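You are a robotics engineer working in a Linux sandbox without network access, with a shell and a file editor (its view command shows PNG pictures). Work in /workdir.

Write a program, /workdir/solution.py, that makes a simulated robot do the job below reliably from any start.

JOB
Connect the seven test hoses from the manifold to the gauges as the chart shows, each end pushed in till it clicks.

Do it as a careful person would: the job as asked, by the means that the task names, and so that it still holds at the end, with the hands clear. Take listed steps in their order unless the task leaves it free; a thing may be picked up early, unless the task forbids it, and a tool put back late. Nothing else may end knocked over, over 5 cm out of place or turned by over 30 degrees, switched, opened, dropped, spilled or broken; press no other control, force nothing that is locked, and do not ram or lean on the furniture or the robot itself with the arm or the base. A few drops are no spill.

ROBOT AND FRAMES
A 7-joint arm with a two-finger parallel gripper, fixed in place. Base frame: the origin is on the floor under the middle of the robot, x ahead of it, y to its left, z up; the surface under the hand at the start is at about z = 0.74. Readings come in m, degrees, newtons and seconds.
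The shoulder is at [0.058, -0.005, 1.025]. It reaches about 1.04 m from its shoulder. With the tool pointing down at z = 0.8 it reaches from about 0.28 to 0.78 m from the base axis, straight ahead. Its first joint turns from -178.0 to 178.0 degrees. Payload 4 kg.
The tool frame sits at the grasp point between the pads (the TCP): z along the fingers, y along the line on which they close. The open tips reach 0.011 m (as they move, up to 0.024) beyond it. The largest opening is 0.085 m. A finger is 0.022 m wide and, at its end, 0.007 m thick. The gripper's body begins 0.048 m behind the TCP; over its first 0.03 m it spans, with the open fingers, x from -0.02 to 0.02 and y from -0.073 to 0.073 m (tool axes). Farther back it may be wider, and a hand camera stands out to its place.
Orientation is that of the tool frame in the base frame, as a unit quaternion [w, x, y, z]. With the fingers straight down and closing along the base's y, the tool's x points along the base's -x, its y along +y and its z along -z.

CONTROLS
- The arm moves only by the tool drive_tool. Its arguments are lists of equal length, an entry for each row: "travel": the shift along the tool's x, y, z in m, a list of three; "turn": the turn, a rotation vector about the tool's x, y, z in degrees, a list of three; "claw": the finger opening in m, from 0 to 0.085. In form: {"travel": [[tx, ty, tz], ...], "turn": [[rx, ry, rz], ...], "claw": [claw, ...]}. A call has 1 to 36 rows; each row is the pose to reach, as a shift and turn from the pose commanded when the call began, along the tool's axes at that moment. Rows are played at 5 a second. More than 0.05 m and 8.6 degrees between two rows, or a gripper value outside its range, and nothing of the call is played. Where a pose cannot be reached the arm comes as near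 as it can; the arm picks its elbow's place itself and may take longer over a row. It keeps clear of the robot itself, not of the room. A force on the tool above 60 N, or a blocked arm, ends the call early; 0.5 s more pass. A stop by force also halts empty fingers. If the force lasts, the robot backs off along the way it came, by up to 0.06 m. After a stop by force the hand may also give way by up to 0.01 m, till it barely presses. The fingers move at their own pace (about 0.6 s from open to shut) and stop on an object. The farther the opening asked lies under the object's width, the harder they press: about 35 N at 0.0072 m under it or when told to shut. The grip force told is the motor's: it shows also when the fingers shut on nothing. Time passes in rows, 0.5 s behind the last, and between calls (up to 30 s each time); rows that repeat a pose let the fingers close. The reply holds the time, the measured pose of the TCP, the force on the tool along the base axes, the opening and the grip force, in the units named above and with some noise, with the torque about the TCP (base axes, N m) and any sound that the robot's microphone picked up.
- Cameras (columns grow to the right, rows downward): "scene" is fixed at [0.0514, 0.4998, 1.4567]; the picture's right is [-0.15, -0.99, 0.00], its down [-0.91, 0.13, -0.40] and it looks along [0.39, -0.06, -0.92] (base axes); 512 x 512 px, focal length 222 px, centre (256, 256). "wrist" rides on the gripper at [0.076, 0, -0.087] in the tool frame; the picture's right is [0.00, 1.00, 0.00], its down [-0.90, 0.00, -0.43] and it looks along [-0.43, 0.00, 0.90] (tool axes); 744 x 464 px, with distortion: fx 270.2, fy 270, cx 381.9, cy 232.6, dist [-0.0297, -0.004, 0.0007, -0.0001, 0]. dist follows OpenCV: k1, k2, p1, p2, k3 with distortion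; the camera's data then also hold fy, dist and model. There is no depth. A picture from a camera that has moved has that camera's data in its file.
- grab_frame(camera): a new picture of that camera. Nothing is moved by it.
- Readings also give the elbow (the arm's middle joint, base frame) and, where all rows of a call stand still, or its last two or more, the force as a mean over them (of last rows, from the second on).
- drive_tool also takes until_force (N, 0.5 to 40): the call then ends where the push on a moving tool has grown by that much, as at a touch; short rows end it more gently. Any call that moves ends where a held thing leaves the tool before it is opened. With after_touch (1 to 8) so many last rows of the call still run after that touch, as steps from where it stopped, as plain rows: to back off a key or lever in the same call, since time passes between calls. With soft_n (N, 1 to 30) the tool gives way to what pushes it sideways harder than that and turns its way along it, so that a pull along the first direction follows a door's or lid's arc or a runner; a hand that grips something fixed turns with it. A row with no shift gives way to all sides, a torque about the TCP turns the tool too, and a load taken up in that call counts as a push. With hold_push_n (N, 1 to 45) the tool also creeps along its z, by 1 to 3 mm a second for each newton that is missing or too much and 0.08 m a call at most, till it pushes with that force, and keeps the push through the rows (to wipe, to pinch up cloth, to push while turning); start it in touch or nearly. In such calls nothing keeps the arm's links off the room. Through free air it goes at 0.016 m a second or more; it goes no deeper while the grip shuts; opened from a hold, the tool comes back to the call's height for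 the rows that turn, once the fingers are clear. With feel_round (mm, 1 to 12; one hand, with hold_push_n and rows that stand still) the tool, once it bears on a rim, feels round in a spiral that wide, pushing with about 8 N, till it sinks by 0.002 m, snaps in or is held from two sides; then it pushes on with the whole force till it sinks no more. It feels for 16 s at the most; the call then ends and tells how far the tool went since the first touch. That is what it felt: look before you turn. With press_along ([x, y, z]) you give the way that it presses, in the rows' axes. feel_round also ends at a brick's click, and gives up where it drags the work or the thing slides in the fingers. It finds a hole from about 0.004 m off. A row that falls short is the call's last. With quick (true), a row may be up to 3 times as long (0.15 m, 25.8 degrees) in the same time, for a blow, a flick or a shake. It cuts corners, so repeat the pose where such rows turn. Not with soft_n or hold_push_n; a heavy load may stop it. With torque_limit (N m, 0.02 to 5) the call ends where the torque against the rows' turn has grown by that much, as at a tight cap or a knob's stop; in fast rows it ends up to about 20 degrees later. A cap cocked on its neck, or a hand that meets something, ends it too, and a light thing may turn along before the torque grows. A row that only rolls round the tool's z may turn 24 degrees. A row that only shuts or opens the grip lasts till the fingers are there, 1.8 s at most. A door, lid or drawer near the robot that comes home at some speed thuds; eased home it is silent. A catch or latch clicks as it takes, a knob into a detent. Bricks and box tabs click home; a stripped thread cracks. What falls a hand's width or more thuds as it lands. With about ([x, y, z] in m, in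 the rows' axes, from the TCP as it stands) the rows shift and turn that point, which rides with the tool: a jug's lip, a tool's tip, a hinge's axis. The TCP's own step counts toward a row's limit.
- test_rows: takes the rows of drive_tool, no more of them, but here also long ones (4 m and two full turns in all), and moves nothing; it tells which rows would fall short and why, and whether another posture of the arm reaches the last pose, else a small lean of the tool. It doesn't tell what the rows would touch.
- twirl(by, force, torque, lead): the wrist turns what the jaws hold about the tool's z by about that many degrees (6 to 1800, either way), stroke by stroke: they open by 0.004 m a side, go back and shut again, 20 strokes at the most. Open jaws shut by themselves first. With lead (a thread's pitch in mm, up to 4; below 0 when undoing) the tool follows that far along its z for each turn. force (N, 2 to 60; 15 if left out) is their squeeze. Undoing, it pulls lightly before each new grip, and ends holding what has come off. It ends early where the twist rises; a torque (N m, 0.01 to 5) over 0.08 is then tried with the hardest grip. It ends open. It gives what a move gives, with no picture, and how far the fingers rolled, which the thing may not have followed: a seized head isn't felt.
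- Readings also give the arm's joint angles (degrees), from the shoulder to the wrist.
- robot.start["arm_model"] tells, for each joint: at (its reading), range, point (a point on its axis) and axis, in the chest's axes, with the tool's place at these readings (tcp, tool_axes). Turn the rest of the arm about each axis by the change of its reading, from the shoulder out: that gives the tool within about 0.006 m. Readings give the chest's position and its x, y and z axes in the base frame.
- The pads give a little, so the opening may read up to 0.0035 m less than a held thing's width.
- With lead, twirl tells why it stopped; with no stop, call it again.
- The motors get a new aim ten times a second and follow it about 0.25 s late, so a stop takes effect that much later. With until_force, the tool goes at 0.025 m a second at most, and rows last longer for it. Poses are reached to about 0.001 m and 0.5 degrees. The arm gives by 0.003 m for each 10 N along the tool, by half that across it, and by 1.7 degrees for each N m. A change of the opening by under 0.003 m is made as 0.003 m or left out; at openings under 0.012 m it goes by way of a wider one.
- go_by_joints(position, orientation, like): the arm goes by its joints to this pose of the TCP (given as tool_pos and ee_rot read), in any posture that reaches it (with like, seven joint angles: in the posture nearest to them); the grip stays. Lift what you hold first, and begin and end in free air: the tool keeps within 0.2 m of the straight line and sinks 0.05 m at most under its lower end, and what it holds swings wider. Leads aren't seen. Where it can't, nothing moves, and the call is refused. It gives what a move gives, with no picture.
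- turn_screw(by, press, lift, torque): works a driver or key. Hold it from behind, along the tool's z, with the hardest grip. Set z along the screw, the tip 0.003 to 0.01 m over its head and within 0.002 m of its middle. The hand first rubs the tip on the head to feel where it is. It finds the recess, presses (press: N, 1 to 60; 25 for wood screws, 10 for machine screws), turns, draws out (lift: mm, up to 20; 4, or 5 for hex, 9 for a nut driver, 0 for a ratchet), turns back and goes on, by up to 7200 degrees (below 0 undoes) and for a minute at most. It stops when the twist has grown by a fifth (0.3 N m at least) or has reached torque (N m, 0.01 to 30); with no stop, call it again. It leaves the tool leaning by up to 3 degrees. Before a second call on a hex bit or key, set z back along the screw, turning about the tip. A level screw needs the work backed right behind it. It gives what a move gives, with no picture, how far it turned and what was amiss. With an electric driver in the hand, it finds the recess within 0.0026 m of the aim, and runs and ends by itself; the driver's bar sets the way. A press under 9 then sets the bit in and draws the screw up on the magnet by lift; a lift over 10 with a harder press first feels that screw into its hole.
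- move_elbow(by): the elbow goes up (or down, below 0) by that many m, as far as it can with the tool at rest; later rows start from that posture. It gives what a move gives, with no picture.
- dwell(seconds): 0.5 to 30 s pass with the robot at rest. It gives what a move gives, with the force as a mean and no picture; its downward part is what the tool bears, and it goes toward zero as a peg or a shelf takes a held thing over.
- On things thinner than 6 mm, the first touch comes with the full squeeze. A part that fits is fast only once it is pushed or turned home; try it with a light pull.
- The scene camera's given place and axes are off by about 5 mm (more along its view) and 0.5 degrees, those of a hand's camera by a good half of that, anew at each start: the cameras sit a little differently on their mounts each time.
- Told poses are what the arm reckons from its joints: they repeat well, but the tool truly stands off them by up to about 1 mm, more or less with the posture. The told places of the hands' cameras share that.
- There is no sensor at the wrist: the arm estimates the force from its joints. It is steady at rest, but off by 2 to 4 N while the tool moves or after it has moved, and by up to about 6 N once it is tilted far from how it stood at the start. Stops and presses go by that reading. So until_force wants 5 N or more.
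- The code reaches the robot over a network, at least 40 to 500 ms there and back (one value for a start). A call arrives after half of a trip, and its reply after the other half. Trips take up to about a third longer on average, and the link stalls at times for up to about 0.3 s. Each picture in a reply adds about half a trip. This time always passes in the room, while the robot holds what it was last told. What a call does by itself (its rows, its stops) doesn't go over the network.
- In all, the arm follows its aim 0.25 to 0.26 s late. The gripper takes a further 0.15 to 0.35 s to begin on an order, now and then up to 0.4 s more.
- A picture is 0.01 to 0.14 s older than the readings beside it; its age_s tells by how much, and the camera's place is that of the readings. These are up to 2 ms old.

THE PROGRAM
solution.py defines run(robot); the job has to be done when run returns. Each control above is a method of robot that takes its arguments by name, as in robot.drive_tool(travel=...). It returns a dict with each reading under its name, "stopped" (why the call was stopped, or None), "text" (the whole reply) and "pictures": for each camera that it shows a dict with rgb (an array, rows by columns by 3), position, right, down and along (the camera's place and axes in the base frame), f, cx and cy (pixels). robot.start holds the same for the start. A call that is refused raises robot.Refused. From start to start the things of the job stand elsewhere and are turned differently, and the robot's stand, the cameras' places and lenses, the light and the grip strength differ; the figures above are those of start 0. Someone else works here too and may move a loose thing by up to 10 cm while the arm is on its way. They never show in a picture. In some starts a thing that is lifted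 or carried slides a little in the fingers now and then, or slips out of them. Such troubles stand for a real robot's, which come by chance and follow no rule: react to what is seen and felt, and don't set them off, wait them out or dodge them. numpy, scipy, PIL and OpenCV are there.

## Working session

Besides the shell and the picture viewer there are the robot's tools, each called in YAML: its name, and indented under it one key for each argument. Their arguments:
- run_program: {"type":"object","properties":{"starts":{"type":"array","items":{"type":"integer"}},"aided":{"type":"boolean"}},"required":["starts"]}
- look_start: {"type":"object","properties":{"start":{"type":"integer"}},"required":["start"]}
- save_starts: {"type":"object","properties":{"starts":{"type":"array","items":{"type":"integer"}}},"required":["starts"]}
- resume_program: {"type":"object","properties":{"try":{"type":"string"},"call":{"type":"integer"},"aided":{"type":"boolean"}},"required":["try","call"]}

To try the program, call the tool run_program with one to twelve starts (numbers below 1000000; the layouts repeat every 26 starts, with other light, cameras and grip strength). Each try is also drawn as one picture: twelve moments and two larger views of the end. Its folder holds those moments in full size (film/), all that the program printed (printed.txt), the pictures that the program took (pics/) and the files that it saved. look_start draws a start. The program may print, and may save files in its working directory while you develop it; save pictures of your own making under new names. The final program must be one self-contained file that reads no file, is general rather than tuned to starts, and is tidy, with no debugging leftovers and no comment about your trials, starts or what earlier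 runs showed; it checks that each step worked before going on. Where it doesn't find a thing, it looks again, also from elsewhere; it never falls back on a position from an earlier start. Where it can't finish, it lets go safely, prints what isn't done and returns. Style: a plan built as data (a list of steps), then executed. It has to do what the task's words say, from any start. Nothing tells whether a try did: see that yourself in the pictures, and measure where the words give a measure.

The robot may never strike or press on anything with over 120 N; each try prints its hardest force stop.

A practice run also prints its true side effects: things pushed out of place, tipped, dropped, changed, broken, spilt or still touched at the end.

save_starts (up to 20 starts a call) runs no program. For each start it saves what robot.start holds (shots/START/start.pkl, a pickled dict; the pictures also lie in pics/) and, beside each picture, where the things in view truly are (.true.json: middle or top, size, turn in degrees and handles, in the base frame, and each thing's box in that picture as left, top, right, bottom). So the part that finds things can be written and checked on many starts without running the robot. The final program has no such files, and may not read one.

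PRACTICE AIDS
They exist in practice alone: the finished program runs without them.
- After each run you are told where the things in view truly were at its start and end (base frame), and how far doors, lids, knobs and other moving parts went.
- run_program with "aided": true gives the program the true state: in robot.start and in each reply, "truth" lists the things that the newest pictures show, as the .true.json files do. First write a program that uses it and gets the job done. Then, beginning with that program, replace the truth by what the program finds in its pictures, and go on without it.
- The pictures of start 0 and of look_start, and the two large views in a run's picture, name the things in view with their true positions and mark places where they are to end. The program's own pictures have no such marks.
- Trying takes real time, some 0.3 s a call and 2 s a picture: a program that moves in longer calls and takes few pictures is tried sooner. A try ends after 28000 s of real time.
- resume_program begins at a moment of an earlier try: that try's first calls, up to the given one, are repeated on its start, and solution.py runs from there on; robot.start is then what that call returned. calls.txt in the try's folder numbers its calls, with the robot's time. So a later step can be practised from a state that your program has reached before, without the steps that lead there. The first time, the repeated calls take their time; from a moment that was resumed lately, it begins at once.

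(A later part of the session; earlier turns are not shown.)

```bash
cd /workdir; cat src/h_finder.py src/e2_grasp.py
```

```text
# ---------------------------------------------------------------- looking for things

SURE = 2.15


def trimmed(hose):
    """A hose less the plugs that are in doubt."""
    return hose._replace(plugs=[plug for plug in hose.plugs if plug.score > 0.5])


def end_rating(hose):
    """How sure the free plug of a hose that is seated at one end is: about 1.2 for a true one."""
    return sum(plug.score + 0.4 * hose.seen[-22:].mean() + 0.25 * hose.seen.mean() for plug in hose.plugs)


class Finder:
    """Keeps the room up to date by looking at it."""

    def __init__(self, mover):
        self.arm, self.mover = mover.arm, mover

    @property
    def room(self):
        return self.mover.room

    @property
    def bench(self):
        return self.room.bench

    def find_bench(self):
        """Find the ports, and from them how the hand camera sits on its mount."""
        arm, mover = self.arm, self.mover
        if self.room:
            mover.step_aside(mover.random.uniform(-70, 20))
        mover.room = Room(spot_gauge_box(arm.look("scene"))[0])
        overview = mover.view(self.bench.world([0, 0.08, 0.38]), self.bench.ports, self.bench.ey)
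        bench, score = match_ports(overview, self.bench) if overview else (None, 0)
        if score < 0.25:
            raise Setback("the ports are not where the gauge box seemed to be")
        mover.room = Room(bench)
        spots = (((-0.1, 0.05, 0.24), (-0.7, 0.7)), ((0, 0.11, 0.22), (0, 1)), ((0.1, 0.05, 0.24), (0.7, 0.7)),
                 ((0, -0.05, 0.26), (0, 1)))
        pictures = [mover.view(bench.world(spot), bench.ports, bench.axes[:, :2] @ facing) for spot, facing in spots]
        bench, arm.mount = calibrate([overview, *filter(None, pictures)], bench)
        mover.room = Room(bench)
        table = lattice(bench.world([0, 0.05, 0]), bench.ex, bench.ey, 0.4, 0.1, 0.005)
        uv = overview.project(table[abs(bench.local(table)[..., 0]) > 0.2])
        grey = np.median(sample(overview.rgb, uv[overview.shows(uv)]), 0)
        arm.balance = arm.balance * grey.mean() / grey

    def survey(self, colours):
        """Look over both sides of the bench for these loose hoses, and farther out while one is in doubt."""
        bench, found = self.bench, {}
        near = ((0.3, -0.13), (0.18, -0.04), (0.32, 0.04), (0.18, 0.11), (0.3, 0.19))
        far = ((0.42, 0.02), (0.44, 0.17), (0.36, 0.29), (0.22, 0.26))
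        for side, spots in ((-1, near[::-1]), (1, near), (1, far), (-1, far)):
            wanted = [colour for colour in colours if spots is not far or rating(found.get(colour)) < SURE]
            pictures = []
            for x, y in spots if wanted else []:
                strip = lattice(bench.world([side * (x + 0.26) / 2, y, 0]), bench.ex, bench.ey, 0.16, 0.08, 0.04)
                pictures += self.mover.views([bench.world([side * x, y, 0.27])], strip.reshape(-1, 3), bench.ey)
            for colour in wanted:
                hose = find_hose(pictures, colour, bench)
                if rating(hose) > rating(found.get(colour)) and (rating(hose) > 1.9 or hose.plugs[0].score > 0.62):
                    found[colour] = hose
        self.room.hoses.update({colour: trimmed(hose) for colour, hose in found.items()})
        return found

    def refresh(self, pictures, spared):
        """Trace the arches that the pictures show, and find again the loose hoses that are no longer where they were."""
        for colour, hose in list(self.room.hoses.items()):
            ends = [self.room.ferrule(port) for port in self.room.anchors(colour)]
            if len(ends) == 2:
                points, seen = trace_hose(pictures, colour, ends[0], UP, 0.22, ends[1])
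                sure = ndimage.uniform_filter1d(seen, 5) > 0.53
                if sure.mean() > 0.15:
                    self.room.hoses[colour] = guessed(points if sure.mean() > 0.6 else np.vstack([points[sure], arch(*ends).points]))
            elif colour != spared and not ends:
                seen = np.sum([picture.shows(picture.project(hose.points)) for picture in pictures], 0) > 1
                match = hose_match(pictures, colour, hose.points, unit(np.gradient(hose.points, axis=0)))
                if seen.sum() > 15 and (match[seen] < 0.2).mean() > 0.35:
                    hose = find_hose(pictures, colour, self.bench)
                    if rating(hose) > SURE:
                        self.room.hoses[colour] = trimmed(hose)

    def look_around(self, middle, region, facing, height, radius, count):
        """Pictures of a region from spots on a ring above its middle."""
        angles = np.arctan2(facing[1], facing[0]) + np.pi / 2 + np.arange(count) * 2 * np.pi / count
        return self.mover.views([*(at_height(middle, height) + radius * heading(angles))], region, facing)

    def locate_loose(self, colour):
        """Find a loose hose where it was last known, else anywhere. Gives the pictures that show it."""
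        room, bench = self.room, self.bench
        for height, sure, ceiling in ((0.2, SURE, 0.012), (0.3, SURE, 0.08), (None, None, None), (0.22, 1.75, 0.08)):
            hose = room.hoses.get(colour)
            if height is None:
                self.survey([colour])
            elif hose:
                tips = [tip_of(plug) for plug in hose.plugs]
                middle = np.mean([*tips, hose.points.mean(0)], 0)
                facing = unit(sum(plug.way for plug in hose.plugs) + 0.7 * bench.ey)
                region = np.vstack([hose.points[::8], *tips * 3])
                if not tips:
                    height, region = height + 0.05, np.vstack([region + 0.06 * heading(k * np.pi / 2) for k in range(4)])
                pictures = self.look_around(middle, region, facing, height, 0.4 * height, 2 if height < 0.27 else 3)
                hose = find_hose(pictures, colour, bench, ceiling)
                if rating(hose) > 1.75:
                    room.hoses[colour] = trimmed(hose)
                if rating(hose) > sure:
                    self.refresh(pictures, colour)
                    return pictures
        raise Setback(f"the {colour} hose was not found")

    def free_ends(self, pictures, colour, port):
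        """The ways in which a hose may run from its seated end: as traced from there, and from each plug in sight."""
        hose = follow_hose(pictures, colour, self.room.seated_plug(port), 0.13)
        hoses = [hose._replace(plugs=hose.plugs[1:])]
        for plug in find_plugs(pictures, colour, self.bench)[:2]:
            if 0.03 < np.linalg.norm(plug.centre - self.bench.ports[port]) < 0.39:
                points, seen = trace_hose(pictures, colour, plug.centre - 0.025 * plug.way, -plug.way, 0.13, self.room.ferrule(port))
                hoses.append(Hose(points[::-1], seen[::-1], [plug]))
        return [hose._replace(plugs=[plug for plug in hose.plugs if plug.score > 0.68 or not self.deceptive(plug.centre)])
                for hose in hoses]

    def deceptive(self, point):
        """Whether a plug at a point would be on the fixtures, in the air, or where the fingers have found none before."""
        return (self.bench.surface(point) > TABLE or point[2] > TABLE + 0.035
                or any(np.linalg.norm(point - miss) < 0.02 for miss in self.room.misses))

    def locate_free_end(self, colour, port):
        """Follow a hose from its seated end to its other plug. Gives the pictures that show it."""
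        bench, room, top = self.bench, self.room, self.bench.ports[port]
        end = room.hoses[colour].points[-1]
        away = unit((end - top) * [1, 1, 0])
        side = np.cross(UP, away)
        region = np.array([end + along * away + beside * side for along in (-0.08, 0, 0.08) for beside in (-0.07, 0.07)]
                          + [top, top + 0.12 * UP, (top + end) / 2 + 0.1 * UP])
        pictures = self.mover.views([at_height(end, 0.26) - 0.03 * away + 0.09 * k * side for k in (-1, 1)], region, bench.ey)
        for attempt in range(4):
            hoses = self.free_ends(pictures, colour, port)
            hose = max(hoses, key=end_rating)
            if end_rating(hose) > 0.87 and hose.plugs[0].score > 0.6 - 0.03 * attempt:
                break
            rooted = hoses[0].seen[:25].mean() > 0.35
            hose = hoses[0]._replace(plugs=[])
            if attempt == 3 and not rooted:
                raise Setback(f"the free end of the {colour} hose was not found")
            if attempt < 3:
                middle = hose.points[-3] if rooted else top + 0.14 * heading(attempt * 2.1 + bench.yaw)
                region = lattice(middle, bench.ex, bench.ey, 0.08, 0.08, 0.08).reshape(-1, 3)
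                height = 0.22 + 0.04 * attempt if rooted else 0.36
                pictures = pictures[-4:] + self.look_around(middle, region, heading(bench.yaw + attempt), height, 0.09, 2)
        room.hoses[colour] = hose
        self.refresh(pictures, colour)
        return pictures

    def find_pulled_plugs(self):
        """After plugs were heard to come out, find the ports that have lost them."""
        bench, room = self.bench, self.room
        if not self.arm.pops:
            return
        spots = [bench.world([x, y, 0.33]) for x, y in ((-0.13, -0.06), (0, -0.1), (0.13, -0.06), (0.17, 0.12), (-0.17, 0.12))]
        pictures = self.mover.views(spots, bench.ports, bench.ey)
        holes = {port: sum(spot_port(picture, bench.ports[port], 0.003) is not None for picture in pictures)
                 for port in room.seated}
        for port in sorted(holes, key=holes.get, reverse=True)[:self.arm.pops]:
            if holes[port] > 1:
                room.unseat(port)
        self.arm.pops = 0

    def doubtful_plugs(self):
        """The ports whose plugs, seen from the side, stand out or do not show."""
        bench, room = self.bench, self.room
        plugs = [(colour, room.seated_plug(port)) for port, colour in room.seated.items()]
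        region = np.array([plug.centre for _, plug in plugs])
        spots = bench.world([[side * x, y, 0.19] for side in (-1, 1)
                             for x, y in ((0.08, -0.15), (0.19, -0.11), (0.26, 0.01))[::side]])
        pictures = [self.mover.view(spot, region, spot - region.mean(0), -0.6) for spot in spots]
        rises, scores = plug_rises([*filter(None, pictures)], plugs)
        return [port for port, rise, score in zip(room.seated, rises, scores) if rise > 0.0018 or score < 0.2]

    def locate(self, colour):
        ports = self.room.anchors(colour)
        return self.locate_free_end(colour, ports[0]) if ports else self.locate_loose(colour)


# ---------------------------------------------------------------- grasps

Grasp = namedtuple("Grasp", "tilt roll depth claw flip")
READY = 0.03
FINGERTIP = 0.0244
PAD = np.array([-0.006, 0, 0.021])
SQUARE = Grasp(np.radians(56), 0, 0, 0.028, 1)


def grasp_pose(plug, grasp):
    """The tool pose that takes a plug by its hexagon, leaning back over the hose. Either may be arrays.

    The depth tells how far the gripping point of the pads lies past the plug's axis.
    """
    tilt, roll, depth, _, flip = (np.asarray(value, float)[..., None] for value in grasp)
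    side, up = across(plug.way)
    normal = np.cos(roll) * up + np.sin(roll) * side
    axes = frame(np.sin(tilt) * plug.way - np.cos(tilt) * normal, flip * (np.cos(tilt) * plug.way + np.sin(tilt) * normal))
    return Pose(plug.centre - depth * normal - axes @ PAD, axes)


def settled(plug):
    """A plug that seems to lie flat on the table, laid exactly so."""
    if abs(plug.way[2]) > 0.1 or plug.centre[2] > TABLE + 0.0105:
        return plug
    return Plug(at_height(plug.centre, 0.0075), unit(plug.way * [1, 1, 0]), plug.score)


def in_tool(plug, tool):
    return Plug(tool.R.T @ (plug.centre - tool.p), tool.R.T @ plug.way, plug.score)


def in_base(held, tool):
    return Plug(tool.p + (tool.R @ held.centre[..., None])[..., 0], (tool.R @ held.way[..., None])[..., 0], held.score)


def tip_of(plug):
    return plug.centre + 0.025 * plug.way


def holding(held, tip, way, lean):
    """The tool pose that puts a held plug's tip at a place, pointing one way, with the hand on the side of lean."""
    axes = frame(way, lean) @ frame(held.way, -UP).T
    return Pose(tip - axes @ tip_of(held), axes)


def pushing_grip():
    """A plug in the tool frame when the fingers are shut on its ferrule, their corners behind the hexagon."""
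    way = np.array([np.sin(np.radians(40)), 0, np.cos(np.radians(40))])
    return Plug(np.array([0.011, 0, FINGERTIP]) + 0.012 * way, way, 1.0)
```

```bash
cd /workdir; cat src/i_hands.py
```

```text
# ---------------------------------------------------------------- handling hoses

# A handle is a plug, or a stretch of hose at some length along it.
Choice = namedtuple("Choice", "cost handle grasp along")
# A stop is a place (bench frame) for the held handle, or for the tip that hangs from it. A firm one is met exactly.
Stop = namedtuple("Stop", "place hanging firm", defaults=(False, False))
LANE = -0.08
LEASH = 0.215
# The grasps that are weighed up, as choices for each field with the best one first.
PLUG_GRASPS = Grasp(np.radians([56, 66, 45, 35, 20, 10, 0, -10]),
                    np.radians([0, -8, 8, -16, 16, -30, 30, -45, 45, -60, 60, -90, 90, -120, 120, -150, 150, 180]),
                    (0, -0.0012), (0.028, 0.023), [1])
HOSE_GRASPS = Grasp(np.radians([0, 20, -20, 40, -40, 55, -55]), np.radians([0, -30, 30]),
                    (0.014, 0.006, -0.001, -0.0037), (0.045, 0.028, 0.018), [1, -1])


def hose_needed(ferrule, plug):
    """The length of hose that joins an upright ferrule to a held plug without a sharp bend."""
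    span = plug.centre - 0.055 * plug.way - (ferrule + 0.03 * UP)
    bends = np.arccos(np.clip([unit(span)[..., 2], dot(unit(span), plug.way)], -1, 1))
    return np.linalg.norm(span, axis=-1) + 0.06 + 0.006 * (bends ** 2).sum(0)


class Handler:
    """Picks hoses up, carries them and lays them down."""

    def __init__(self, mover):
        self.arm, self.mover, self.random = mover.arm, mover, mover.random
        self.colour = self.held = self.along = None
        self.curl, self.far_end, self.entangled = 0.0, None, False

    @property
    def room(self):
        return self.mover.room

    @property
    def bench(self):
        return self.room.bench

    @property
    def anchor(self):
        """The port in which the other end of the held hose is seated, or None."""
        return next(iter(self.room.anchors(self.colour)), None)

    def grasp_costs(self, poses, claw, hoses):
        """What speaks against coming down to tool poses and shutting the fingers there."""
        cost = np.full(len(poses.p), np.inf)
        fits = (self.room.gaps(poses, claw, [])[0] > 0.0005) & (self.mover.reach(poses) < 0.73) & (poses.R[:, 2, 2] < -0.3)
        if fits.any():
            poses = pick_out(poses, fits)
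            stages = [(0, claw), (0, claw - 0.01), (0.012, claw), (0.03, claw), (0.06, claw)]
            solid, fingers, body = np.min([self.room.gaps(shifted(poses, rise * UP), opening, hoses)
                                           for rise, opening in stages], 0)
            strain = np.maximum(*(self.mover.postures(shifted(poses, rise * UP))[1] for rise in (0, 0.06)))
            cost[fits] = (np.where(solid > 0.0005, strain, np.inf) + 500 * over(0.004, fingers) + 100 * over(0.005, body)
                          + 3 * abs(poses.R[:, 2, 1]))
        return cost

    def taking_costs(self, plugs):
        """What would speak against taking plugs that come to rest about as given."""
        hoses = self.room.others(self.colour)
        costs = [np.min([extra + self.grasp_costs(grasp_pose(plugs._replace(way=plugs.way @ turn(UP, veer)),
                                                             SQUARE._replace(tilt=np.radians(tilt))), SQUARE.claw, hoses)
                         for tilt, extra in ((56, 0), (45, 0.2), (35, 1.2))], 0) for veer in (-30, 0, 30)]
        return np.minimum(costs, 4).mean(0)

    def best_grasp(self, colour, handle, along, chance):
        options = PLUG_GRASPS if along is None else HOSE_GRASPS
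        luck = chance * self.random.random(len(options.tilt))
        hoses, own, choices = self.room.others(colour), without(self.room.hoses[colour], handle), []
        for claw in options.claw:
            grasps = Grasp(*combinations(*options._replace(claw=claw)))
            poses = grasp_pose(handle, grasps)
            _, fingers, body = np.min([self.room.gaps(shifted(poses, rise * UP), claw, [own]) for rise in (0, 0.015)], 0)
            steep = np.interp(np.degrees(grasps.tilt), [20, 35, 45], [1.6, 0.5, 0]) * (along is None)
            cost = (self.grasp_costs(poses, claw, hoses) + 500 * over(0.004, fingers) + np.minimum(40 * over(0.005, body), 1)
                    + 0.8 * abs(grasps.tilt - options.tilt[0]) + steep + 0.5 * np.log(options.claw[0] / claw)
                    + (250 if along is None else 50) * (options.depth[0] - grasps.depth)
                    + np.interp(grasps.tilt, np.sort(options.tilt), luck))
            k = cost.argmin()
            choices.append(Choice(cost[k], handle, Grasp(*(values[k] for values in grasps)), along))
        return self.cheapest(choices, 0)

    def cheapest(self, choices, chance):
        """The best of the choices; by chance another one gets its turn."""
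        return min(choices, key=lambda choice: choice.cost + chance * self.random.random(),
                   default=Choice(np.inf, None, None, None))

    def plug_grasp(self, colour, chance):
        """The best grasp on a free plug of a hose."""
        plugs = self.room.hoses[colour].plugs
        return self.cheapest([self.best_grasp(colour, settled(plug), None, chance / 2) for plug in plugs], chance)

    def hose_grasp(self, colour, chance):
        """The best grasp on a well seen stretch of the hose itself; at a slant to it where there is no other."""
        hose, choices = self.room.hoses[colour], []
        points, ways = hose.points.copy(), np.gradient(hose.points, axis=0)
        lying = points[:, 2] < TABLE + 0.012
        points[lying, 2], ways[lying, 2] = TABLE + 0.003, 0
        first, wanted, weight = (28, 0.28, 16) if self.room.anchors(colour) else (6, 0.26, 8)
        ways[:0 if self.room.anchors(colour) else len(ways) // 2] *= -1
        for slant in (0, 30, -30, 55, -55):
            for k in range(first, len(points) - 6, 3):
                if hose.seen[k - 2:k + 3].min() > 0.3 and hose.seen[:k].mean() > 0.3:
                    handle = Plug(points[k], turn(UP, slant) @ unit(ways[k]), 0)
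                    choice = self.best_grasp(colour, handle, HOSE_LENGTH * k / (len(points) - 1), 0)
                    doubt = 2 * over(0.7, hose.seen[k - 4:k + 5].mean()) + abs(slant) / 30
                    choices.append(choice._replace(cost=choice.cost + weight * abs(choice.along - wanted) + doubt))
            if slant <= 0 and self.cheapest(choices, 0).cost < 7:
                break
        return self.cheapest(choices, chance)

    def pick(self, colour, choice, pictures, wary):
        """Shut the fingers on a hose as chosen, after a last look at it. A wary hand leaves a plug that is in doubt."""
        arm, (_, handle, grasp, along) = self.arm, choice
        self.mover.travel(shifted(grasp_pose(handle, grasp), 0.06 * UP))
        picture = arm.look()
        arm.aim = picture.tool
        if along is None:
            handle = fit_plug(pictures + [picture], colour, handle, 0.5, 300)
            in_view = picture.shows(picture.project(handle.centre + np.outer([-0.03, 0, 0.02], handle.way))).all()
            if wary and in_view and fit_plug([picture], colour, handle, 0.15).score < 0.55 * handle.score:
                raise Setback(f"the {colour} plug is no longer where it was")
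            handle = settled(handle)
        pose = grasp_pose(handle, grasp)
        pose = shifted(pose, over(0.0005, self.room.gaps(stacked([pose]), grasp.claw, [])[0][0]) * UP)
        arm.move(shifted(pose, 0.025 * UP), claw=grasp.claw)
        bottom = pose.p - 0.002 * (along is not None) * UP
        if all(arm.feel(bottom - arm.aim.p, force, 0.004) and arm.pose.p[2] > pose.p[2] + 0.002 for force in (8, 12)):
            raise Setback("the fingers came down on something")
        held = in_tool(handle, arm.pose)
        arm.move(claw=0, rest=1)
        least, most = (0.0125, 0.0195) if along is None else (0.0015, 0.006)
        if not least < arm.opening < most or arm.reply["grip_force"] < 1.5:
            self.room.misses.append(handle.centre)
            raise Setback(f"the fingers did not get hold of the {colour} hose")
        self.colour, self.held, self.along = colour, held, along
        points = self.room.hoses[colour].points
        self.curl = np.clip((points.mean(0) - handle.centre) @ pose.R[:, 1] / 0.018, -1, 1)
        nearest = np.linalg.norm(points - handle.centre + 0.025 * handle.way, axis=1).argmin()
        self.far_end = points[0 if nearest > len(points) / 2 else -1]
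        x, y, _ = self.bench.local(points).T
        self.entangled = bool(self.room.seated) and ((abs(x) < 0.19) & (y > -0.04)).any()

    def spot_costs(self, spots):
        """What speaks against a free plug coming to rest at spots on the bench."""
        x, y, _ = np.moveaxis(self.bench.local(spots), -1, 0)
        cost = (np.minimum(250 * over(TABLE_EDGE + 0.025, y), 10) + ((abs(x) < 0.19) & (y > -0.045)) * (1.5 + 2 * (y > 0.15))
                + 40 * over(0.04, hose_gap(spots, self.room.others(self.colour)))
                + 30 * over(abs(np.linalg.norm(spots[..., :2], axis=-1) - 0.52), 0.2))
        for port in self.room.seated:
            cost += 60 * over(0.045, np.linalg.norm((spots - self.bench.ports[port])[..., :2], axis=-1))
        return cost

    def sprung(self, port, bends, ways, farther=0.0, veer=0.0):
        """Where a hose that bends one way out of a port draws its free plug, when that is left another way from it."""
        radius = 0.18 + 0.022 * dot(bends, ways)[..., None] + farther
        return at_height(self.bench.ports[port], 0.014) + radius * unit(ways + 0.15 * bends + veer * np.cross(UP, ways))

    def way_costs(self, port, bends, ways):
        """What speaks against leaving a free plug these ways from the port of its hose's other end."""
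        root = at_height(self.bench.ports[port], 0.008)
        cost = np.mean([self.spot_costs(self.sprung(port, bends, ways, farther, veer))
                        for farther in (-0.035, 0, 0.035) for veer in (-0.3, -0.1, 0.1, 0.3)], 0)
        lines = root + np.linspace(0.02, 0.18, 20)[:, None] * ways[:, None]
        for colour, hose in self.room.hoses.items():
            crossing = hose_gap(lines, [guessed(at_height(hose.points, 0.008))]).min(1) < 0.006
            cost += (colour != self.colour) * (1.5 if self.room.anchors(colour) else 0.7) * crossing
        x, y, _ = self.bench.local(root + LEASH * ways).T
        barred = (abs(x) < 0.21) & (y > -0.065) | (y < TABLE_EDGE + 0.04) | (y > 0.17)
        return cost + 0.3 * (1 - dot(bends, ways)) + 50 * over(-0.095, y) + np.where(barred, np.inf, 0)

    def leashed_places(self):
        """Poses in which the held handle of a seated hose could be laid down, and what speaks against them."""
        radius, bearing, skew = combinations([0.2, 0.24], np.radians(np.arange(0, 360, 6)), np.radians([-25, 0, 25]))
        centres = at_height(self.bench.ports[self.anchor], 0.0075) + radius[:, None] * heading(bearing)
        cost = self.way_costs(self.anchor, self.room.bends[self.anchor], heading(bearing)) + self.spot_costs(centres)
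        ways = heading(bearing + skew)
        if self.along is not None:
            centres = centres - self.laid_length() * ways + over(0.26, self.along) * UP
        return Plug(centres, ways, 1), cost + 2 * abs(skew)

    def side_places(self, aside):
        """Poses in which the held handle could be laid down beside the fixtures, and what speaks against them."""
        side, x, y, bearing = combinations([-1, 1], np.arange(0.21, 0.45, 0.03), np.arange(-0.09, 0.23, 0.03),
                                           np.radians(np.arange(0, 360, 15)))
        plugs = Plug(at_height(self.bench.world(np.c_[side * x, y, y]), 0.0075), heading(bearing), 1)
        ahead = 0.02 if self.along is None else 0.07
        lines = plugs.centre[:, None] + np.linspace(ahead, -self.laid_length(), 12)[:, None] * plugs.way[:, None]
        x, y, _ = np.moveaxis(self.bench.local(lines), -1, 0)
        cost = (50 * over(0.04, hose_gap(lines, self.room.others(self.colour))).mean(1) + 40 * over(-0.02, y[:, 4:]).max(1)
                + 20 * over(np.linalg.norm(lines[:, -1, :2], axis=1), 0.68) + aside * 15 * over(0.06, y).mean(1))
        cost[((abs(x) < 0.2) & (y > -0.05) | (abs(x) > 0.46) | (y < -0.11) | (y > 0.24)).any(1)] = np.inf
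        return plugs, cost

    def resting_place(self, aside, chance):
        """Where the held handle can be laid flat and taken well again."""
        arm, reach = self.arm, self.mover.reach
        plugs, cost = self.side_places(aside) if self.anchor is None else self.leashed_places()
        laying = holding(self.held, tip_of(plugs) + 0.012 * UP, plugs.way, UP)
        taken = plugs if self.along is None else self.trailing_plug(plugs)
        cost += 2 * np.linalg.norm(plugs.centre - arm.pose.p, axis=1) + chance * self.random.random(len(cost))
        cost[(reach(laying) > 0.71) | (abs(reach(grasp_pose(taken, SQUARE)) - 0.485) > 0.225)] = np.inf
        best = np.argsort(cost)[:600]
        cost = cost[best] + self.grasp_costs(pick_out(laying, best), 0.024, self.room.others(self.colour))
        best, cost = best[np.argsort(cost)[:150]], np.sort(cost)[:150]
        cost += (0.5 if aside else 1.5) * self.taking_costs(Plug(taken.centre[best], taken.way[best], 1))
        if not np.isfinite(cost.min()):
            raise Setback("there is no place to lay a hose down")
        return Plug(plugs.centre[best[cost.argmin()]], plugs.way[best[cost.argmin()]], 1)

    def hanging_tip(self, axes):
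        """Where the far tip of a lifted hose hangs, from the TCP. Its curl sets it off to one side."""
        centre, way = axes @ self.held.centre, axes @ self.held.way
        if self.along is not None:
            return centre - self.tail() * UP
        under = unit(axes[..., 2] - way * dot(axes[..., 2], way)[:, None])
        off = unit((0.22 * under - way + 0.12 * self.curl * axes[..., 1]) * [1, 1, 0])
        far = 0.049 + 0.035 * np.linalg.norm(way[:, :2], axis=1, keepdims=True)
        return centre + far * off - (0.345 + 0.058 * way[:, 2:]) * UP

    def tail(self):
        """How much of the hose hangs from the fingers when they lift it."""
        if self.along is None:
            return HOSE_LENGTH
        return 0.04 + HOSE_LENGTH - self.along if self.anchor is not None else 0.02 + max(HOSE_LENGTH - self.along, self.along)

    def laid_length(self):
        return 0.7 * self.tail()

    def trailing_plug(self, handle):
        """Where the plug that hangs from the held handle comes to lie when that is laid down as given."""
        way = -handle.way if self.anchor is None else handle.way
        return Plug(at_height(handle.centre + self.laid_length() * way, 0.0075), way, 1)

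    def stop_poses(self, stop, axes, count=70):
        """Poses for a stop with the hand turned about as given, their postures and what speaks against them."""
        room, random, place = self.room, self.random, self.bench.world(stop.place)
        size = np.linspace(0, 1, count)[:, None]
        axes = Rotation.from_rotvec(0.5 * size * random.normal(0, 1, (count, 3))).as_matrix() @ axes
        stray = size * random.normal(0, 0.05, (count, 1)) * self.mover.inward(place) * (not stop.firm)
        poses = Pose(place + stray - (self.hanging_tip(axes) if stop.hanging else axes @ self.held.centre), axes)
        taut = 0
        if self.anchor is not None:
            lead, root = (self.along or HOSE_LENGTH + 0.02) - 0.03, room.ferrule(self.anchor)
            span = poses.p + axes @ self.held.centre - root
            poses = shifted(poses, -over(np.linalg.norm(span, axis=1, keepdims=True), lead - 0.015) * unit(span))
            taut = 60 * over(hose_needed(root, in_base(self.held, poses)), lead - 0.035)
        q, strain = self.mover.postures(poses)
        solid, *soft = room.gaps(poses, self.arm.opening, room.others(self.colour))
        return poses, q, (strain + taut + 30 * np.linalg.norm(stray, axis=1) + 60 * over(0.02, np.min(soft, 0))
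                          + 6 * over(axes[:, 2, 2], -0.55) + np.where(solid < 0.008, np.inf, 0))

    def route(self, stops, goal):
        """Poses and postures by way of the stops to a goal. Once it is high up, the hand turns as arm and hose allow."""
        arm, last = self.arm, (stacked([goal]), *self.mover.postures(stacked([goal])))
        high = np.cumsum([stop.hanging or stop.place[2] > 0.06 for stop in stops])[:, None]
        turns = arm.joints.forward(arm.posture + np.minimum(high / max(high.max() - 2, 1), 1) * (last[1][0] - arm.posture))[1]
        layers = [self.stop_poses(stop, axes) for stop, axes in zip(stops, turns)] + [last]
        totals, before, ways = np.zeros(1), arm.posture[None], [[]]
        for _, q, cost in layers:
            steps = totals + np.square(q[:, None] - before) @ [1, 1, 1, 1, 1, 2, 0.5]
            totals, before = steps.min(1) + cost, q
            ways = [ways[parent] + [k] for k, parent in enumerate(steps.argmin(1))]
        if not np.isfinite(totals.min()):
            raise Setback("there is no way to carry a hose")
        return [(pick_out(poses, k), q[k]) for (poses, q, _), k in zip(layers, ways[totals.argmin()])]

    def passable(self, posture):
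        """Whether the hand and what it holds stay clear of solids while the joints turn evenly to a posture."""
        poses = Pose(*self.arm.joints.forward(np.linspace(self.arm.posture, posture, 20)[1:-1])[:2])
        return min(self.room.gaps(poses, self.arm.opening, [])[0].min(),
                   self.room.solid_gap(tip_of(in_base(self.held, poses))).min()) > 0.005

    def carry(self, stops, goal):
        """Go by way of the stops to a pose. A hose that is caught is kept low from there on, or else put back."""
        arm, route = self.arm, self.route(stops, goal)
        force = SNAG if self.anchor is not None or self.entangled else None
        trail, ceiling, detour = [(arm.aim, arm.posture)], np.inf, False
        for pose, posture in route:
            if detour and not self.passable(posture) or pose.p[2] > ceiling and pose is not route[-1][0]:
                detour = True
                continue
            detour = arm.glide(pose, posture, force)
            if arm.opening < 0.001:
                raise Setback("a hose slipped out of the fingers")
            if detour:
                ceiling = max(pose.p[2] - 0.03, arm.aim.p[2] + 0.01)
            else:
                trail.append((pose, posture))
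        if detour:
            for pose, posture in trail[-2::-1] if self.place_of(trail[0][0])[2] < 0.05 else []:
                if arm.glide(pose, posture, force):
                    break
            self.give_up()
            raise Setback("a hose is caught on something")

    def place_of(self, pose):
        return self.bench.local(in_base(self.held, pose).centre)

    def landing_stops(self, landing):
        """Stops that lift the hose till it hangs, lead it around the fixtures and set its far tip on a spot."""
        def within(point, radius, front):
            x, y, z = self.bench.local(point)
            return np.array([np.clip(x, -0.38, 0.38), max(y - 1.15 * over(np.linalg.norm(point[:2]), radius), front), z])

        x, y, z = within(in_base(self.held, self.arm.pose).centre, 0.76, -0.06)
        stops = [Stop([x, y, max(z, 0.5 * self.tail())])]
        x, y, _ = lift_off = within(self.far_end, 0.68, LANE)
        corners = [[np.sign(x) * max(abs(x), 0.25) if y > -0.05 else x, y], landing[:2]]
        if corners[0][0] * landing[0] < 0.21 * abs(corners[0][0]):
            corners[1:1] = [[np.clip(u, -0.24, 0.24), LANE] for u, v in corners if v > -0.05]
        path = [lift_off[:2]]
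        for corner in corners:
            legs = int(np.ceil(np.linalg.norm(corner - path[-1]) / 0.22 - 0.1))
            path += list(np.linspace(path[-1], corner, legs + 1)[1:])
        stops += [Stop([x, y, -0.03], True)] + [Stop([*point, 0.035], True) for point in path[:-1]]
        return stops + [Stop([*landing[:2], height], True, True) for height in (0.025, -0.02)]

    def arching_stops(self, end):
        """Stops that lead the held end of a seated hose between a place and the space above the seated end."""
        root = self.bench.local(self.bench.ports[self.anchor])
        if abs(end[0]) < 0.205 and end[1] > -0.03:
            return [Stop([*end[:2], 0.2]), Stop([*(0.35 * root + 0.65 * end)[:2], 0.275]), Stop([root[0], -0.02, 0.295])]
        return [Stop([(0.2 * root + 0.8 * end)[0], end[1] if end[1] > 0 else min(end[1], LANE), 0.16]),
                Stop([(0.6 * root + 0.4 * end)[0], min(end[1], -0.06) if end[1] < 0 else 0, 0.26])]

    def lifting_stops(self):
        """Stops that take up the held end of a seated hose, first out from under the arches at the fixtures' ends."""
        x, y, z = here = self.place_of(self.arm.pose)
        out = np.array([np.copysign(0.26, x), y, 0.04])
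        slack = np.linalg.norm(self.bench.world(out) - self.bench.ports[self.anchor]) < (self.along or HOSE_LENGTH) - 0.05
        if 0.16 < abs(x) < 0.24 and y > -0.03 and z < 0.03 and slack and len(self.room.seated) > 1:
            return [Stop(out)] + self.arching_stops(out)
        return self.arching_stops(here)

    def carry_to(self, goal, landing):
        """Carry the held handle to a pose. An end that hangs from it is left at the landing (bench frame)."""
        there = self.place_of(goal)
        if self.anchor is not None:
            touch = [] if self.along is None else [Stop([*landing[:2], 0], True)]
            return self.carry(self.lifting_stops() + self.arching_stops(there)[::-1] + touch, goal)
        stops, middle = self.landing_stops(landing), 0.6 * there + 0.4 * landing
        self.far_end = at_height(self.bench.world(landing), 0.008)
        self.carry(stops + [Stop([*middle[:2], 0.4 * self.tail() + 0.6 * there[2]])], goal)

    def lay_down(self, aside=False, chance=0):
        """Lay the held hose down so that it can be taken well, perhaps aside for later."""
        arm, room = self.arm, self.room
        handle = self.resting_place(aside, chance)
        end = self.trailing_plug(handle).centre
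        self.carry_to(holding(self.held, tip_of(handle) + 0.03 * UP, handle.way, UP), self.bench.local(end))
        arm.feel(-0.03 * UP, 6, 0.005)
        room.hoses[self.colour] = (guessed(np.linspace(end, handle.centre, 40)) if self.anchor is None
                                   else trailing(room.ferrule(self.anchor), handle.centre if self.along is None else end))
        self.let_go(0.024)
        self.mover.rise(0.09)

    def give_up(self):
        """Open the fingers on a hose that cannot be laid down, and note where it is to be looked for."""
        below = at_height(self.arm.pose.p, 0)
        self.room.hoses[self.colour] = (guessed(below + 0.07 * heading(np.linspace(0, 2 * np.pi, 40))) if self.anchor is None
                                        else trailing(self.room.ferrule(self.anchor), below))
        self.let_go()

    def let_go(self, claw=READY):
        self.colour = self.held = self.along = None
        self.arm.move(claw=claw, rest=1)
```

```bash
cd /workdir; cat src/j_plugger.py src/k_job.py
```

```text
# ---------------------------------------------------------------- plugging in

# How the hand is set off while it pushes, in mm along its lean and beside it.
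WIGGLE = ((0, 0), (2.5, 0), (-2.5, 0), (0, 1.5), (0, -1.5), (4.5, 0), (-4.5, 0))


class Plugger(Handler):
    """Brings held plugs into ports and pushes them home."""

    def __init__(self, mover):
        super().__init__(mover)
        self.squints = [0.0]

    @property
    def leans(self):
        return heading(self.bench.yaw + np.radians(np.arange(80, 281, 10)))

    def crowding(self, poses):
        """How near the hand comes at tool poses to the room and to the limits of the arm."""
        solid, fingers, body = self.room.gaps(poses, 0.02, self.room.others(self.colour))
        return (self.mover.postures(poses)[1] + 600 * over(0.004, solid) + 200 * over(0.005, fingers)
                + 70 * over(0.02, body))

    def drawn_back(self, pose, shift):
        """A pose moved by as much of a shift as reach and room allow."""
        poses = stacked([shifted(pose, share * shift) for share in np.linspace(0, 1, 7)])
        cost = self.crowding(poses) + 2000 * over(0.001, self.room.gaps(poses, 0.022, [])[0])
        return pick_out(poses, np.r_[0, np.cumsum(cost[1:] - np.clip(cost[0], 0, 3) - 2)].argmin())

    def lean_costs(self, port, leans, holds):
        """What speaks against the hand leaning these ways at a port, for a plug that it holds as given."""
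        room, top, hoses = self.room, self.bench.ports[port], self.room.others(self.colour)
        at_port = [self.crowding(holding(held, top - depth * UP, -UP, leans))
                   for held, depth in ((holds, 0.007), (holds, -0.05), (pushing_grip(), 0.012))]
        before = self.crowding(holding(holds, top + 0.012 * UP + 0.05 * leans, -UP, leans))
        sight = top + 0.02 * UP + np.linspace(0.03, 0.12, 10)[:, None, None] * (leans + 0.3 * UP)
        hidden = over(0.008, np.minimum(room.solid_gap(sight), hose_gap(sight, hoses))).max(0)
        corridor = room.solid_gap(top + 0.03 * UP + np.linspace(0.025, 0.06, 8)[:, None, None] * leans).min(0)
        return np.max(at_port, 0) + 0.3 * np.minimum(before, 4) + 200 * hidden + 1000 * over(0.016, corridor)

    def lean_toward(self, port, other, chance):
        """The best lean at one port of a hose whose other end is seated."""
        ports, leans = self.bench.ports, self.leans
        cost = self.lean_costs(port, leans, self.held) + 1.5 * over(leans @ unit(ports[other] - ports[port]), 0)
        if cost.min() > 15:
            raise Setback(f"the hand has no room at port {PORTS[port]}")
        return leans[(cost + chance * self.random.random(len(cost))).argmin()]

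    def holds_well(self, slack):
        """Whether the hand holds a plug so that it has about as much room at the ports as with the best hold."""
        if self.along is not None or self.held.way[2] < np.cos(np.radians(57)):
            return False
        best = Plug(PAD, np.array([np.cos(SQUARE.tilt), 0, np.sin(SQUARE.tilt)]), 1)
        now, at_best = (min(self.lean_costs(port, self.leans, holds).min() for port in ENDS[self.colour] if port != self.anchor)
                        for holds in (self.held, best))
        return now < at_best + slack

    def first_port(self):
        """For a loose hose: the port for the held plug, the lean there, and where the far end is left (bench frame)."""
        bench, options = self.bench, []
        lean, bearing = combinations(np.arange(len(self.leans)), np.radians(np.arange(0, 360, 5)))
        leans, ways = self.leans[lean], heading(bearing)
        bends = self.curl * np.cross(leans, UP)
        for port in ENDS[self.colour]:
            cost = self.lean_costs(port, self.leans, self.held)
            if cost.min() > 15:
                raise Setback(f"the hand has no room at port {PORTS[port]}")
            spots = bench.local(bench.ports[port] + LEASH * ways)
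            cost = (cost[lean] - cost.min() + self.way_costs(port, bends, ways)
                    + np.interp(dot(leans, ways), [-0.3, -0.05, 1], [0, 0.5, 9])
                    + np.linalg.norm(spots - self.place_of(self.arm.pose), axis=1) + (port >= 7) * 0.2 * (4 - abs(port - 10)))
            best = np.argsort(cost)[:60]
            aside = np.cross(UP, ways[best])
            pointing = unit(unit(ways[best] + 0.8 * np.clip(2 * dot(leans[best], aside), -1, 1)[:, None] * aside) - 0.35 * UP)
            cost = cost[best] + 0.7 * self.taking_costs(Plug(self.sprung(port, bends[best], ways[best]), pointing, 1))
            options.append((cost.min(), port, leans[best[cost.argmin()]], spots[best[cost.argmin()]]))
        return min(options, key=lambda option: option[0])[1:]

    def port_shift(self, picture, port, lean):
        """How far a port lies off its reckoned place, going by the empty ports that show beside the plug."""
        ports, side, shifts = self.bench.ports, np.cross(UP, lean), []
        for k in np.flatnonzero(np.linalg.norm(ports - ports[port], axis=1) < 0.05):
            uv = None if k in self.room.seated else spot_port(picture, ports[k], 0.004)
            if uv is not None:
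                ray = picture.rays(uv)[0]
                shift = picture.position - ports[k] + ray * (ports[k] - picture.position)[2] / ray[2]
                shifts += [shift] * bool(abs(shift @ side) < 0.002)
        if not shifts:
            return np.median(self.squints) * side
        shift = np.mean(shifts, 0)
        self.squints.append(shift @ side)
        return (shift @ side) * side + 0.3 * (shift @ lean) * lean

    def line_up(self, port, lean, known, play):
        """See how the plug sits in the fingers over a port. Gives the place to aim its tip at."""
        arm, top = self.arm, self.bench.ports[port]
        arm.move(holding(known, top + 0.012 * UP, -UP, lean), step=0.015, rest=2)
        picture = arm.look()
        arm.aim = picture.tool
        self.held = fit_held(picture, known, play)
        if arm.opening < 0.0125:
            raise Setback("the plug is no longer held well")
        return top + self.port_shift(picture, port, lean)

    def depth(self, port):
        return (self.bench.ports[port] - tip_of(in_base(self.held, self.arm.pose)))[2]

    def sweep(self, top, lean, way, length):
        """Push a hose that lies across a port aside with the plug's nose."""
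        arm = self.arm
        arm.move(shifted(arm.aim, 0.006 * UP), holding(self.held, top + 0.014 * way + 0.011 * UP, -UP, lean), step=0.005)
        arm.feel(-0.0092 * UP, 5, 0.002)
        arm.feel(-(0.014 + length) * way, 8, 0.004)

    def enter(self, port, lean):
        """Feel for the hole with the plug's tip, always at the likeliest spot that is left."""
        arm, known, side, step = self.arm, self.held, np.cross(UP, lean), 0.00025
        spots = lattice(np.zeros(3), lean, side, 0.007, 0.004, step)
        for play in (0.3, 1.5):
            top = self.line_up(port, lean, known, play)
            belief = (1 + ((spots @ lean / 0.0016) ** 2 + (spots @ side / 0.0005) ** 2) / 3) ** -2.5
            arm.move(holding(self.held, top + 0.007 * UP, -UP, lean), step=0.005, degrees=4)
            for attempt in range(10):
                spot = spots.reshape(-1, 3)[ndimage.gaussian_filter(belief, 0.0006 / step).argmax()]
                rise = over(self.depth(port), -0.002)
                arm.move(shifted(arm.aim, rise * UP), holding(self.held, top + spot + (rise - self.depth(port)) * UP, -UP, lean), rest=1)
                arm.feel((self.depth(port) - 0.006) * UP, 5, 0.0012)
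                if 0.0008 < self.depth(port) < 0.003:
                    arm.feel(-0.006 * UP, 10, 0.001)
                if self.depth(port) > 0.0028:
                    found = arm.aim.R.T @ (top + spot - self.bench.ports[port])
                    self.held = self.held._replace(centre=self.held.centre - found)
                    return
                if self.depth(port) < -0.0028:
                    self.sweep(top, lean, unit((-1) ** attempt * lean + (-1) ** (attempt // 2) * 0.4 * side), 0.007)
                else:
                    belief *= 1 - 0.9 * np.exp(-0.5 * (np.linalg.norm(spots - spot, axis=-1) / 0.0008) ** 4)
            arm.move(shifted(arm.aim, 0.006 * UP))
        raise Setback(f"the plug did not find port {PORTS[port]}")

    def push(self, port, lean, force, enough=np.inf):
        """Press the held plug down a port till it clicks or is deep enough. Tells whether it clicked.

        The hand is kept over the port against the arm's give. Where the plug binds, the hand is set off
        in turn to all sides, first against the side to which it strayed.
        """
        arm, clicks = self.arm, self.arm.clicks
        line = holding(self.held, self.bench.ports[port] - self.depth(port) * UP, -UP, lean)
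        arm.move(line, degrees=2, rest=2)
        unloaded, sunk, drift, stage = arm.force[2], 0.0, np.zeros(3), 0
        offsets = np.zeros((len(WIGGLE), 3))
        for _ in range(10 + 3 * len(WIGGLE)):
            load, astray = arm.force[2] - unloaded, (line.p - arm.pose.p) * [1, 1, 0]
            if arm.clicks > clicks or self.depth(port) > enough + 0.002:
                break
            if self.depth(port) > (0.0135 if load < 5 else 0.019):
                self.room.unseat(port)
                raise Setback(f"the plug is not in port {PORTS[port]}")
            if load > force - 2 and np.linalg.norm(astray + offsets[stage]) < 0.001:
                if stage == 0:
                    offsets = 0.001 * np.array(WIGGLE) @ [np.copysign(1, drift @ lean) * lean, np.cross(UP, lean)]
                stage += 1
                if stage == len(WIGGLE) or self.depth(port) > enough:
                    break
            deeper = np.clip((force - load) / 2000, -0.002, 0.004)
            drift = (drift + 0.8 * (astray + offsets[stage])) * (1 + deeper / sunk * 0.5 if sunk > 0.005 else 1)
            sunk += deeper
            try:
                arm.move(shifted(line, drift - sunk * UP), step=0.003, rest=2)
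            except Setback:
                if arm.clicks == clicks:
                    raise
        arm.move(shifted(line, (arm.pose.p - line.p) * UP), step=0.008)
        return arm.clicks > clicks

    def take_ferrule(self, port, lean, depth):
        """Shut the open fingers on the ferrule of a plug that stands in a port. Tells whether it is there."""
        self.held = pushing_grip()
        self.arm.move(holding(self.held, self.bench.ports[port] - depth * UP, -UP, lean), step=0.01)
        self.arm.move(claw=0, rest=1)
        return 0.006 < self.arm.opening < 0.019

    def seat(self, port, lean, force):
        """Push a plug in as far as it goes easily, then take it by the ferrule and push on its shoulder.

        Tells whether it clicked. If not, it is held by its hexagon again.
        """
        arm, held = self.arm, self.held
        if self.push(port, lean, 11, 0.0055):
            return True
        depth = min(self.depth(port), 0.007)
        if depth < 0.0045:
            return False
        for more in (0, 2):
            arm.move(claw=0.022, rest=1)
            if not self.take_ferrule(port, lean, depth):
                raise Setback(f"the plug did not stay in port {PORTS[port]}")
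            if self.push(port, lean, force + more):
                return True
        arm.move(claw=0.024, rest=1)
        arm.move(holding(held, self.bench.ports[port] - depth * UP, -UP, lean), step=0.01)
        arm.move(claw=0, rest=1)
        self.held = held
        return False

    def insert(self, port, lean, force):
        """Bring the held plug home. Where it won't go, a hose may be under it: it is drawn out and wipes the port clear."""
        arm, top = self.arm, self.bench.ports[port]
        way = self.bench.ey * np.sign(self.bench.local(top)[1] - GAUGE_ROW / 2)
        for attempt in range(3):
            if attempt:
                self.sweep(top, lean, (-1) ** (attempt + 1) * way, 0.034 - 0.007 * attempt)
                arm.move(shifted(arm.aim, 0.03 * UP), holding(self.held, top + 0.032 * UP, -UP, lean), step=0.015)
            self.enter(port, lean)
            if self.seat(port, lean, force):
                return
            if arm.feel(0.025 * UP, 2 * SNAG, 0.005):
                break
        raise Setback(f"the plug did not click in port {PORTS[port]}")

    def approach(self, port, *poses):
        """Shift the hand through poses near a port, unless something is in the way."""
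        for pose in poses:
            start = self.arm.aim
            if self.arm.feel(pose.p - start.p, 14, 0.01) and np.linalg.norm(pose.p - self.arm.pose.p) > 0.003:
                self.arm.move(start)
                raise Setback(f"something is in the way before port {PORTS[port]}")

    def leave(self, lean):
        """Let go of a seated plug and get clear of it: back from its hose, then up over the arches."""
        arm, start = self.arm, self.arm.aim
        back = self.drawn_back(start, 0.09 * lean + 0.03 * UP)
        self.let_go(0.022)
        if arm.feel(back.p - start.p, SNAG, 0.01):
            arm.move(Pose((start.p + arm.aim.p) / 2, start.R))
        self.mover.rise(0.22)
        arm.move(claw=READY)

    def plug_in(self, force, chance):
        room, bench, anchor = self.room, self.bench, self.anchor
        if anchor is None:
            port, lean, landing = self.first_port()
        else:
            port = sum(ENDS[self.colour]) - anchor
            lean, landing = self.lean_toward(port, anchor, chance), None
        ready = holding(self.held, bench.ports[port] + 0.012 * UP, -UP, lean)
        before = self.drawn_back(ready, 0.06 * lean)
        self.carry_to(shifted(before, 0.03 * UP), landing)
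        self.approach(port, before, ready)
        try:
            self.insert(port, lean, force)
        except Setback:
            self.arm.feel(0.02 * UP, 2 * SNAG, 0.005)
            raise
        room.seated[port], room.bends[port], room.misses = self.colour, self.curl * np.cross(lean, UP), []
        room.hoses[self.colour] = (trailing(room.ferrule(port), at_height(bench.world(landing), 0.008)) if anchor is None
                                   else arch(room.ferrule(anchor), room.ferrule(port)))
        self.leave(lean)

    def press_again(self, port, chance):
        """Come back to a seated plug that its hose may have drawn up a little, and press it home."""
        arm, self.colour, self.held = self.arm, self.room.seated[port], pushing_grip()
        try:
            lean = self.lean_toward(port, sum(ENDS[self.colour]) - port, chance)
            pose = holding(self.held, self.bench.ports[port] - 0.008 * UP, -UP, lean)
            back = self.drawn_back(pose, 0.09 * lean + 0.03 * UP)
            self.mover.travel(self.drawn_back(back, 0.09 * UP))
            arm.move(claw=0.022)
            self.approach(port, back, pose)
            try:
                if not self.take_ferrule(port, lean, 0.008) and arm.opening < 0.006:
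                    self.room.unseat(port)
                    raise Setback(f"the fingers found no plug in port {PORTS[port]}")
                self.push(port, lean, 22)
            finally:
                self.leave(lean)
        finally:
            self.colour = self.held = None


# ---------------------------------------------------------------- the job

Step = namedtuple("Step", "title action tries")
ROUNDS = 10
TIME_LIMIT = 5000


def gauge_orders():
    """All orders of the hoses in which the gauges that are connected always stand in one unbroken run."""
    colours = sorted(CHART, key=lambda colour: ENDS[colour][1])
    orders = []
    for sides in product((0, -1), repeat=len(colours) - 1):
        rest = list(colours)
        orders.append(([rest.pop(side) for side in sides] + rest)[::-1])
    return orders


class Job:
    def __init__(self, robot):
        self.arm = Arm(robot)
        self.mover = Mover(self.arm)
        self.finder = Finder(self.mover)
        self.hand = Plugger(self.mover)
        self.setbacks = 0
        self.doubtful = []

    @property
    def room(self):
        return self.mover.room

    def take(self, colour, bias):
        """Take a hose by a plug, or by the hose itself where that is better by more than the bias."""
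        hand, pictures = self.hand, self.finder.locate(colour)
        choice = hand.plug_grasp(colour, self.setbacks)
        if choice.cost > bias:
            other = hand.hose_grasp(colour, self.setbacks)
            choice = other if other.cost + bias < choice.cost else choice
        if not np.isfinite(choice.cost):
            raise Setback(f"the {colour} hose cannot be taken")
        hand.pick(colour, choice, pictures, wary=self.setbacks % 2 == 0)

    def clear_way(self, colour):
        """Lay aside the hoses that hinder this one."""
        for other in self.room.hindering(colour) if not self.room.anchors(colour) else []:
            self.take(other, 1.5 - self.setbacks)
            self.hand.lay_down(aside=True)

    def connect(self, colour, ends):
        """Push plugs of a hose home till so many of its ends are seated. A hose that is held badly is laid down anew."""
        hand = self.hand
        for moves in range(4):
            seated = len(self.room.anchors(colour))
            if seated >= ends:
                return
            self.take(colour, 2.5 + 3.5 * seated + 3 * moves if moves or self.setbacks % 3 < 2 else -3)
            if hand.holds_well(1.3 + moves):
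                hand.plug_in(22 + min(self.setbacks, 3), self.setbacks)
            else:
                hand.lay_down(chance=3 * (moves + self.setbacks))
        if len(self.room.anchors(colour)) < ends:
            raise Setback(f"no plug of the {colour} hose can be taken")

    def inspect(self):
        self.doubtful = self.finder.doubtful_plugs() if self.room.seated else []

    def press_doubtful(self):
        """Press home those plugs that do not seem to be all the way in."""
        for port in np.roll(self.doubtful, self.setbacks).tolist():
            if port in self.room.seated:
                self.hand.press_again(port, 3 * self.setbacks)
            self.doubtful.remove(port)

    def recover(self):
        """Get the hand free and into the open after a setback."""
        arm, hand = self.arm, self.hand
        with suppress(Setback):
            if hand.held and hand.along is None and arm.opening > 0.006 and arm.claw == 0:
                arm.aim = arm.pose
                hand.lay_down()
        with suppress(Setback):
            hand.give_up() if hand.held else hand.let_go()
        with suppress(Setback):
            if self.room:
                self.mover.rise(0.25)

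    def retire(self):
        """Take the hand up and away from the hoses."""
        if not self.mover.view(self.room.bench.world([0, -0.05, 0.45]), self.room.bench.ports, self.room.bench.ey):
            raise Setback("there is no clear way up")

    def unconnected(self):
        return [colour for colour in CHART if not self.room or len(self.room.anchors(colour)) < 2]

    def preparation(self):
        return [Step("find the bench", self.finder.find_bench, 4),
                Step("find the hoses", partial(self.finder.survey, CHART), 2)]

    def connections(self):
        """The steps for all hoses, in the order that needs the fewest of them laid aside. Each skips what is done."""
        hindering = {colour: self.room.hindering(colour) for colour in CHART}
        order = min(gauge_orders(), key=lambda order: len(
            {other for k, colour in enumerate(order) for other in hindering[colour] if other in order[k:]}))
        steps = [Step("find the plugs that came out", self.finder.find_pulled_plugs, 1)]
        for colour in order:
            steps += [Step(f"clear the way for the {colour} hose", partial(self.clear_way, colour), 2),
                      Step(f"plug in one end of the {colour} hose", partial(self.connect, colour, 1), 6),
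                      Step(f"plug in both ends of the {colour} hose", partial(self.connect, colour, 2), 8)]
        return steps + [Step("look at the plugs", self.inspect, 2),
                        Step("press doubtful plugs home", self.press_doubtful, 3),
                        Step("draw the hand back", self.retire, 3)]

    def perform(self, step):
        """Try a step till it has worked, or till a plug has come out. Tells whether it has worked."""
        for self.setbacks in range(step.tries):
            try:
                step.action()
                return True
            except Setback as setback:
                print(f"{step.title}: {setback}")
                self.recover()
            if self.arm.pops:
                break
        return False

    def work_through(self, plan):
        """Perform the steps in their order, and begin again while a plug has come out or a hose is left."""
        for _ in range(ROUNDS):
            for step in plan:
                if self.arm.reply["time"] > TIME_LIMIT:
                    return
                self.perform(step)
                if self.arm.pops:
                    break
            if not self.arm.pops and not self.unconnected():
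                return

    def report(self):
        for colour in self.unconnected():
            print(f"Not done: the {colour} hose does not join port {CHART[colour][0]} to gauge {CHART[colour][1]}.")
        for port in self.doubtful:
            print(f"Not done: the plug in port {PORTS[port]} may not be all the way in.")
        if self.arm.pops:
            print("Not done: a plug has come out of its port.")


def run(robot):
    job = Job(robot)
    if all(job.perform(step) for step in job.preparation()):
        job.work_through(job.connections())
    job.report()
```

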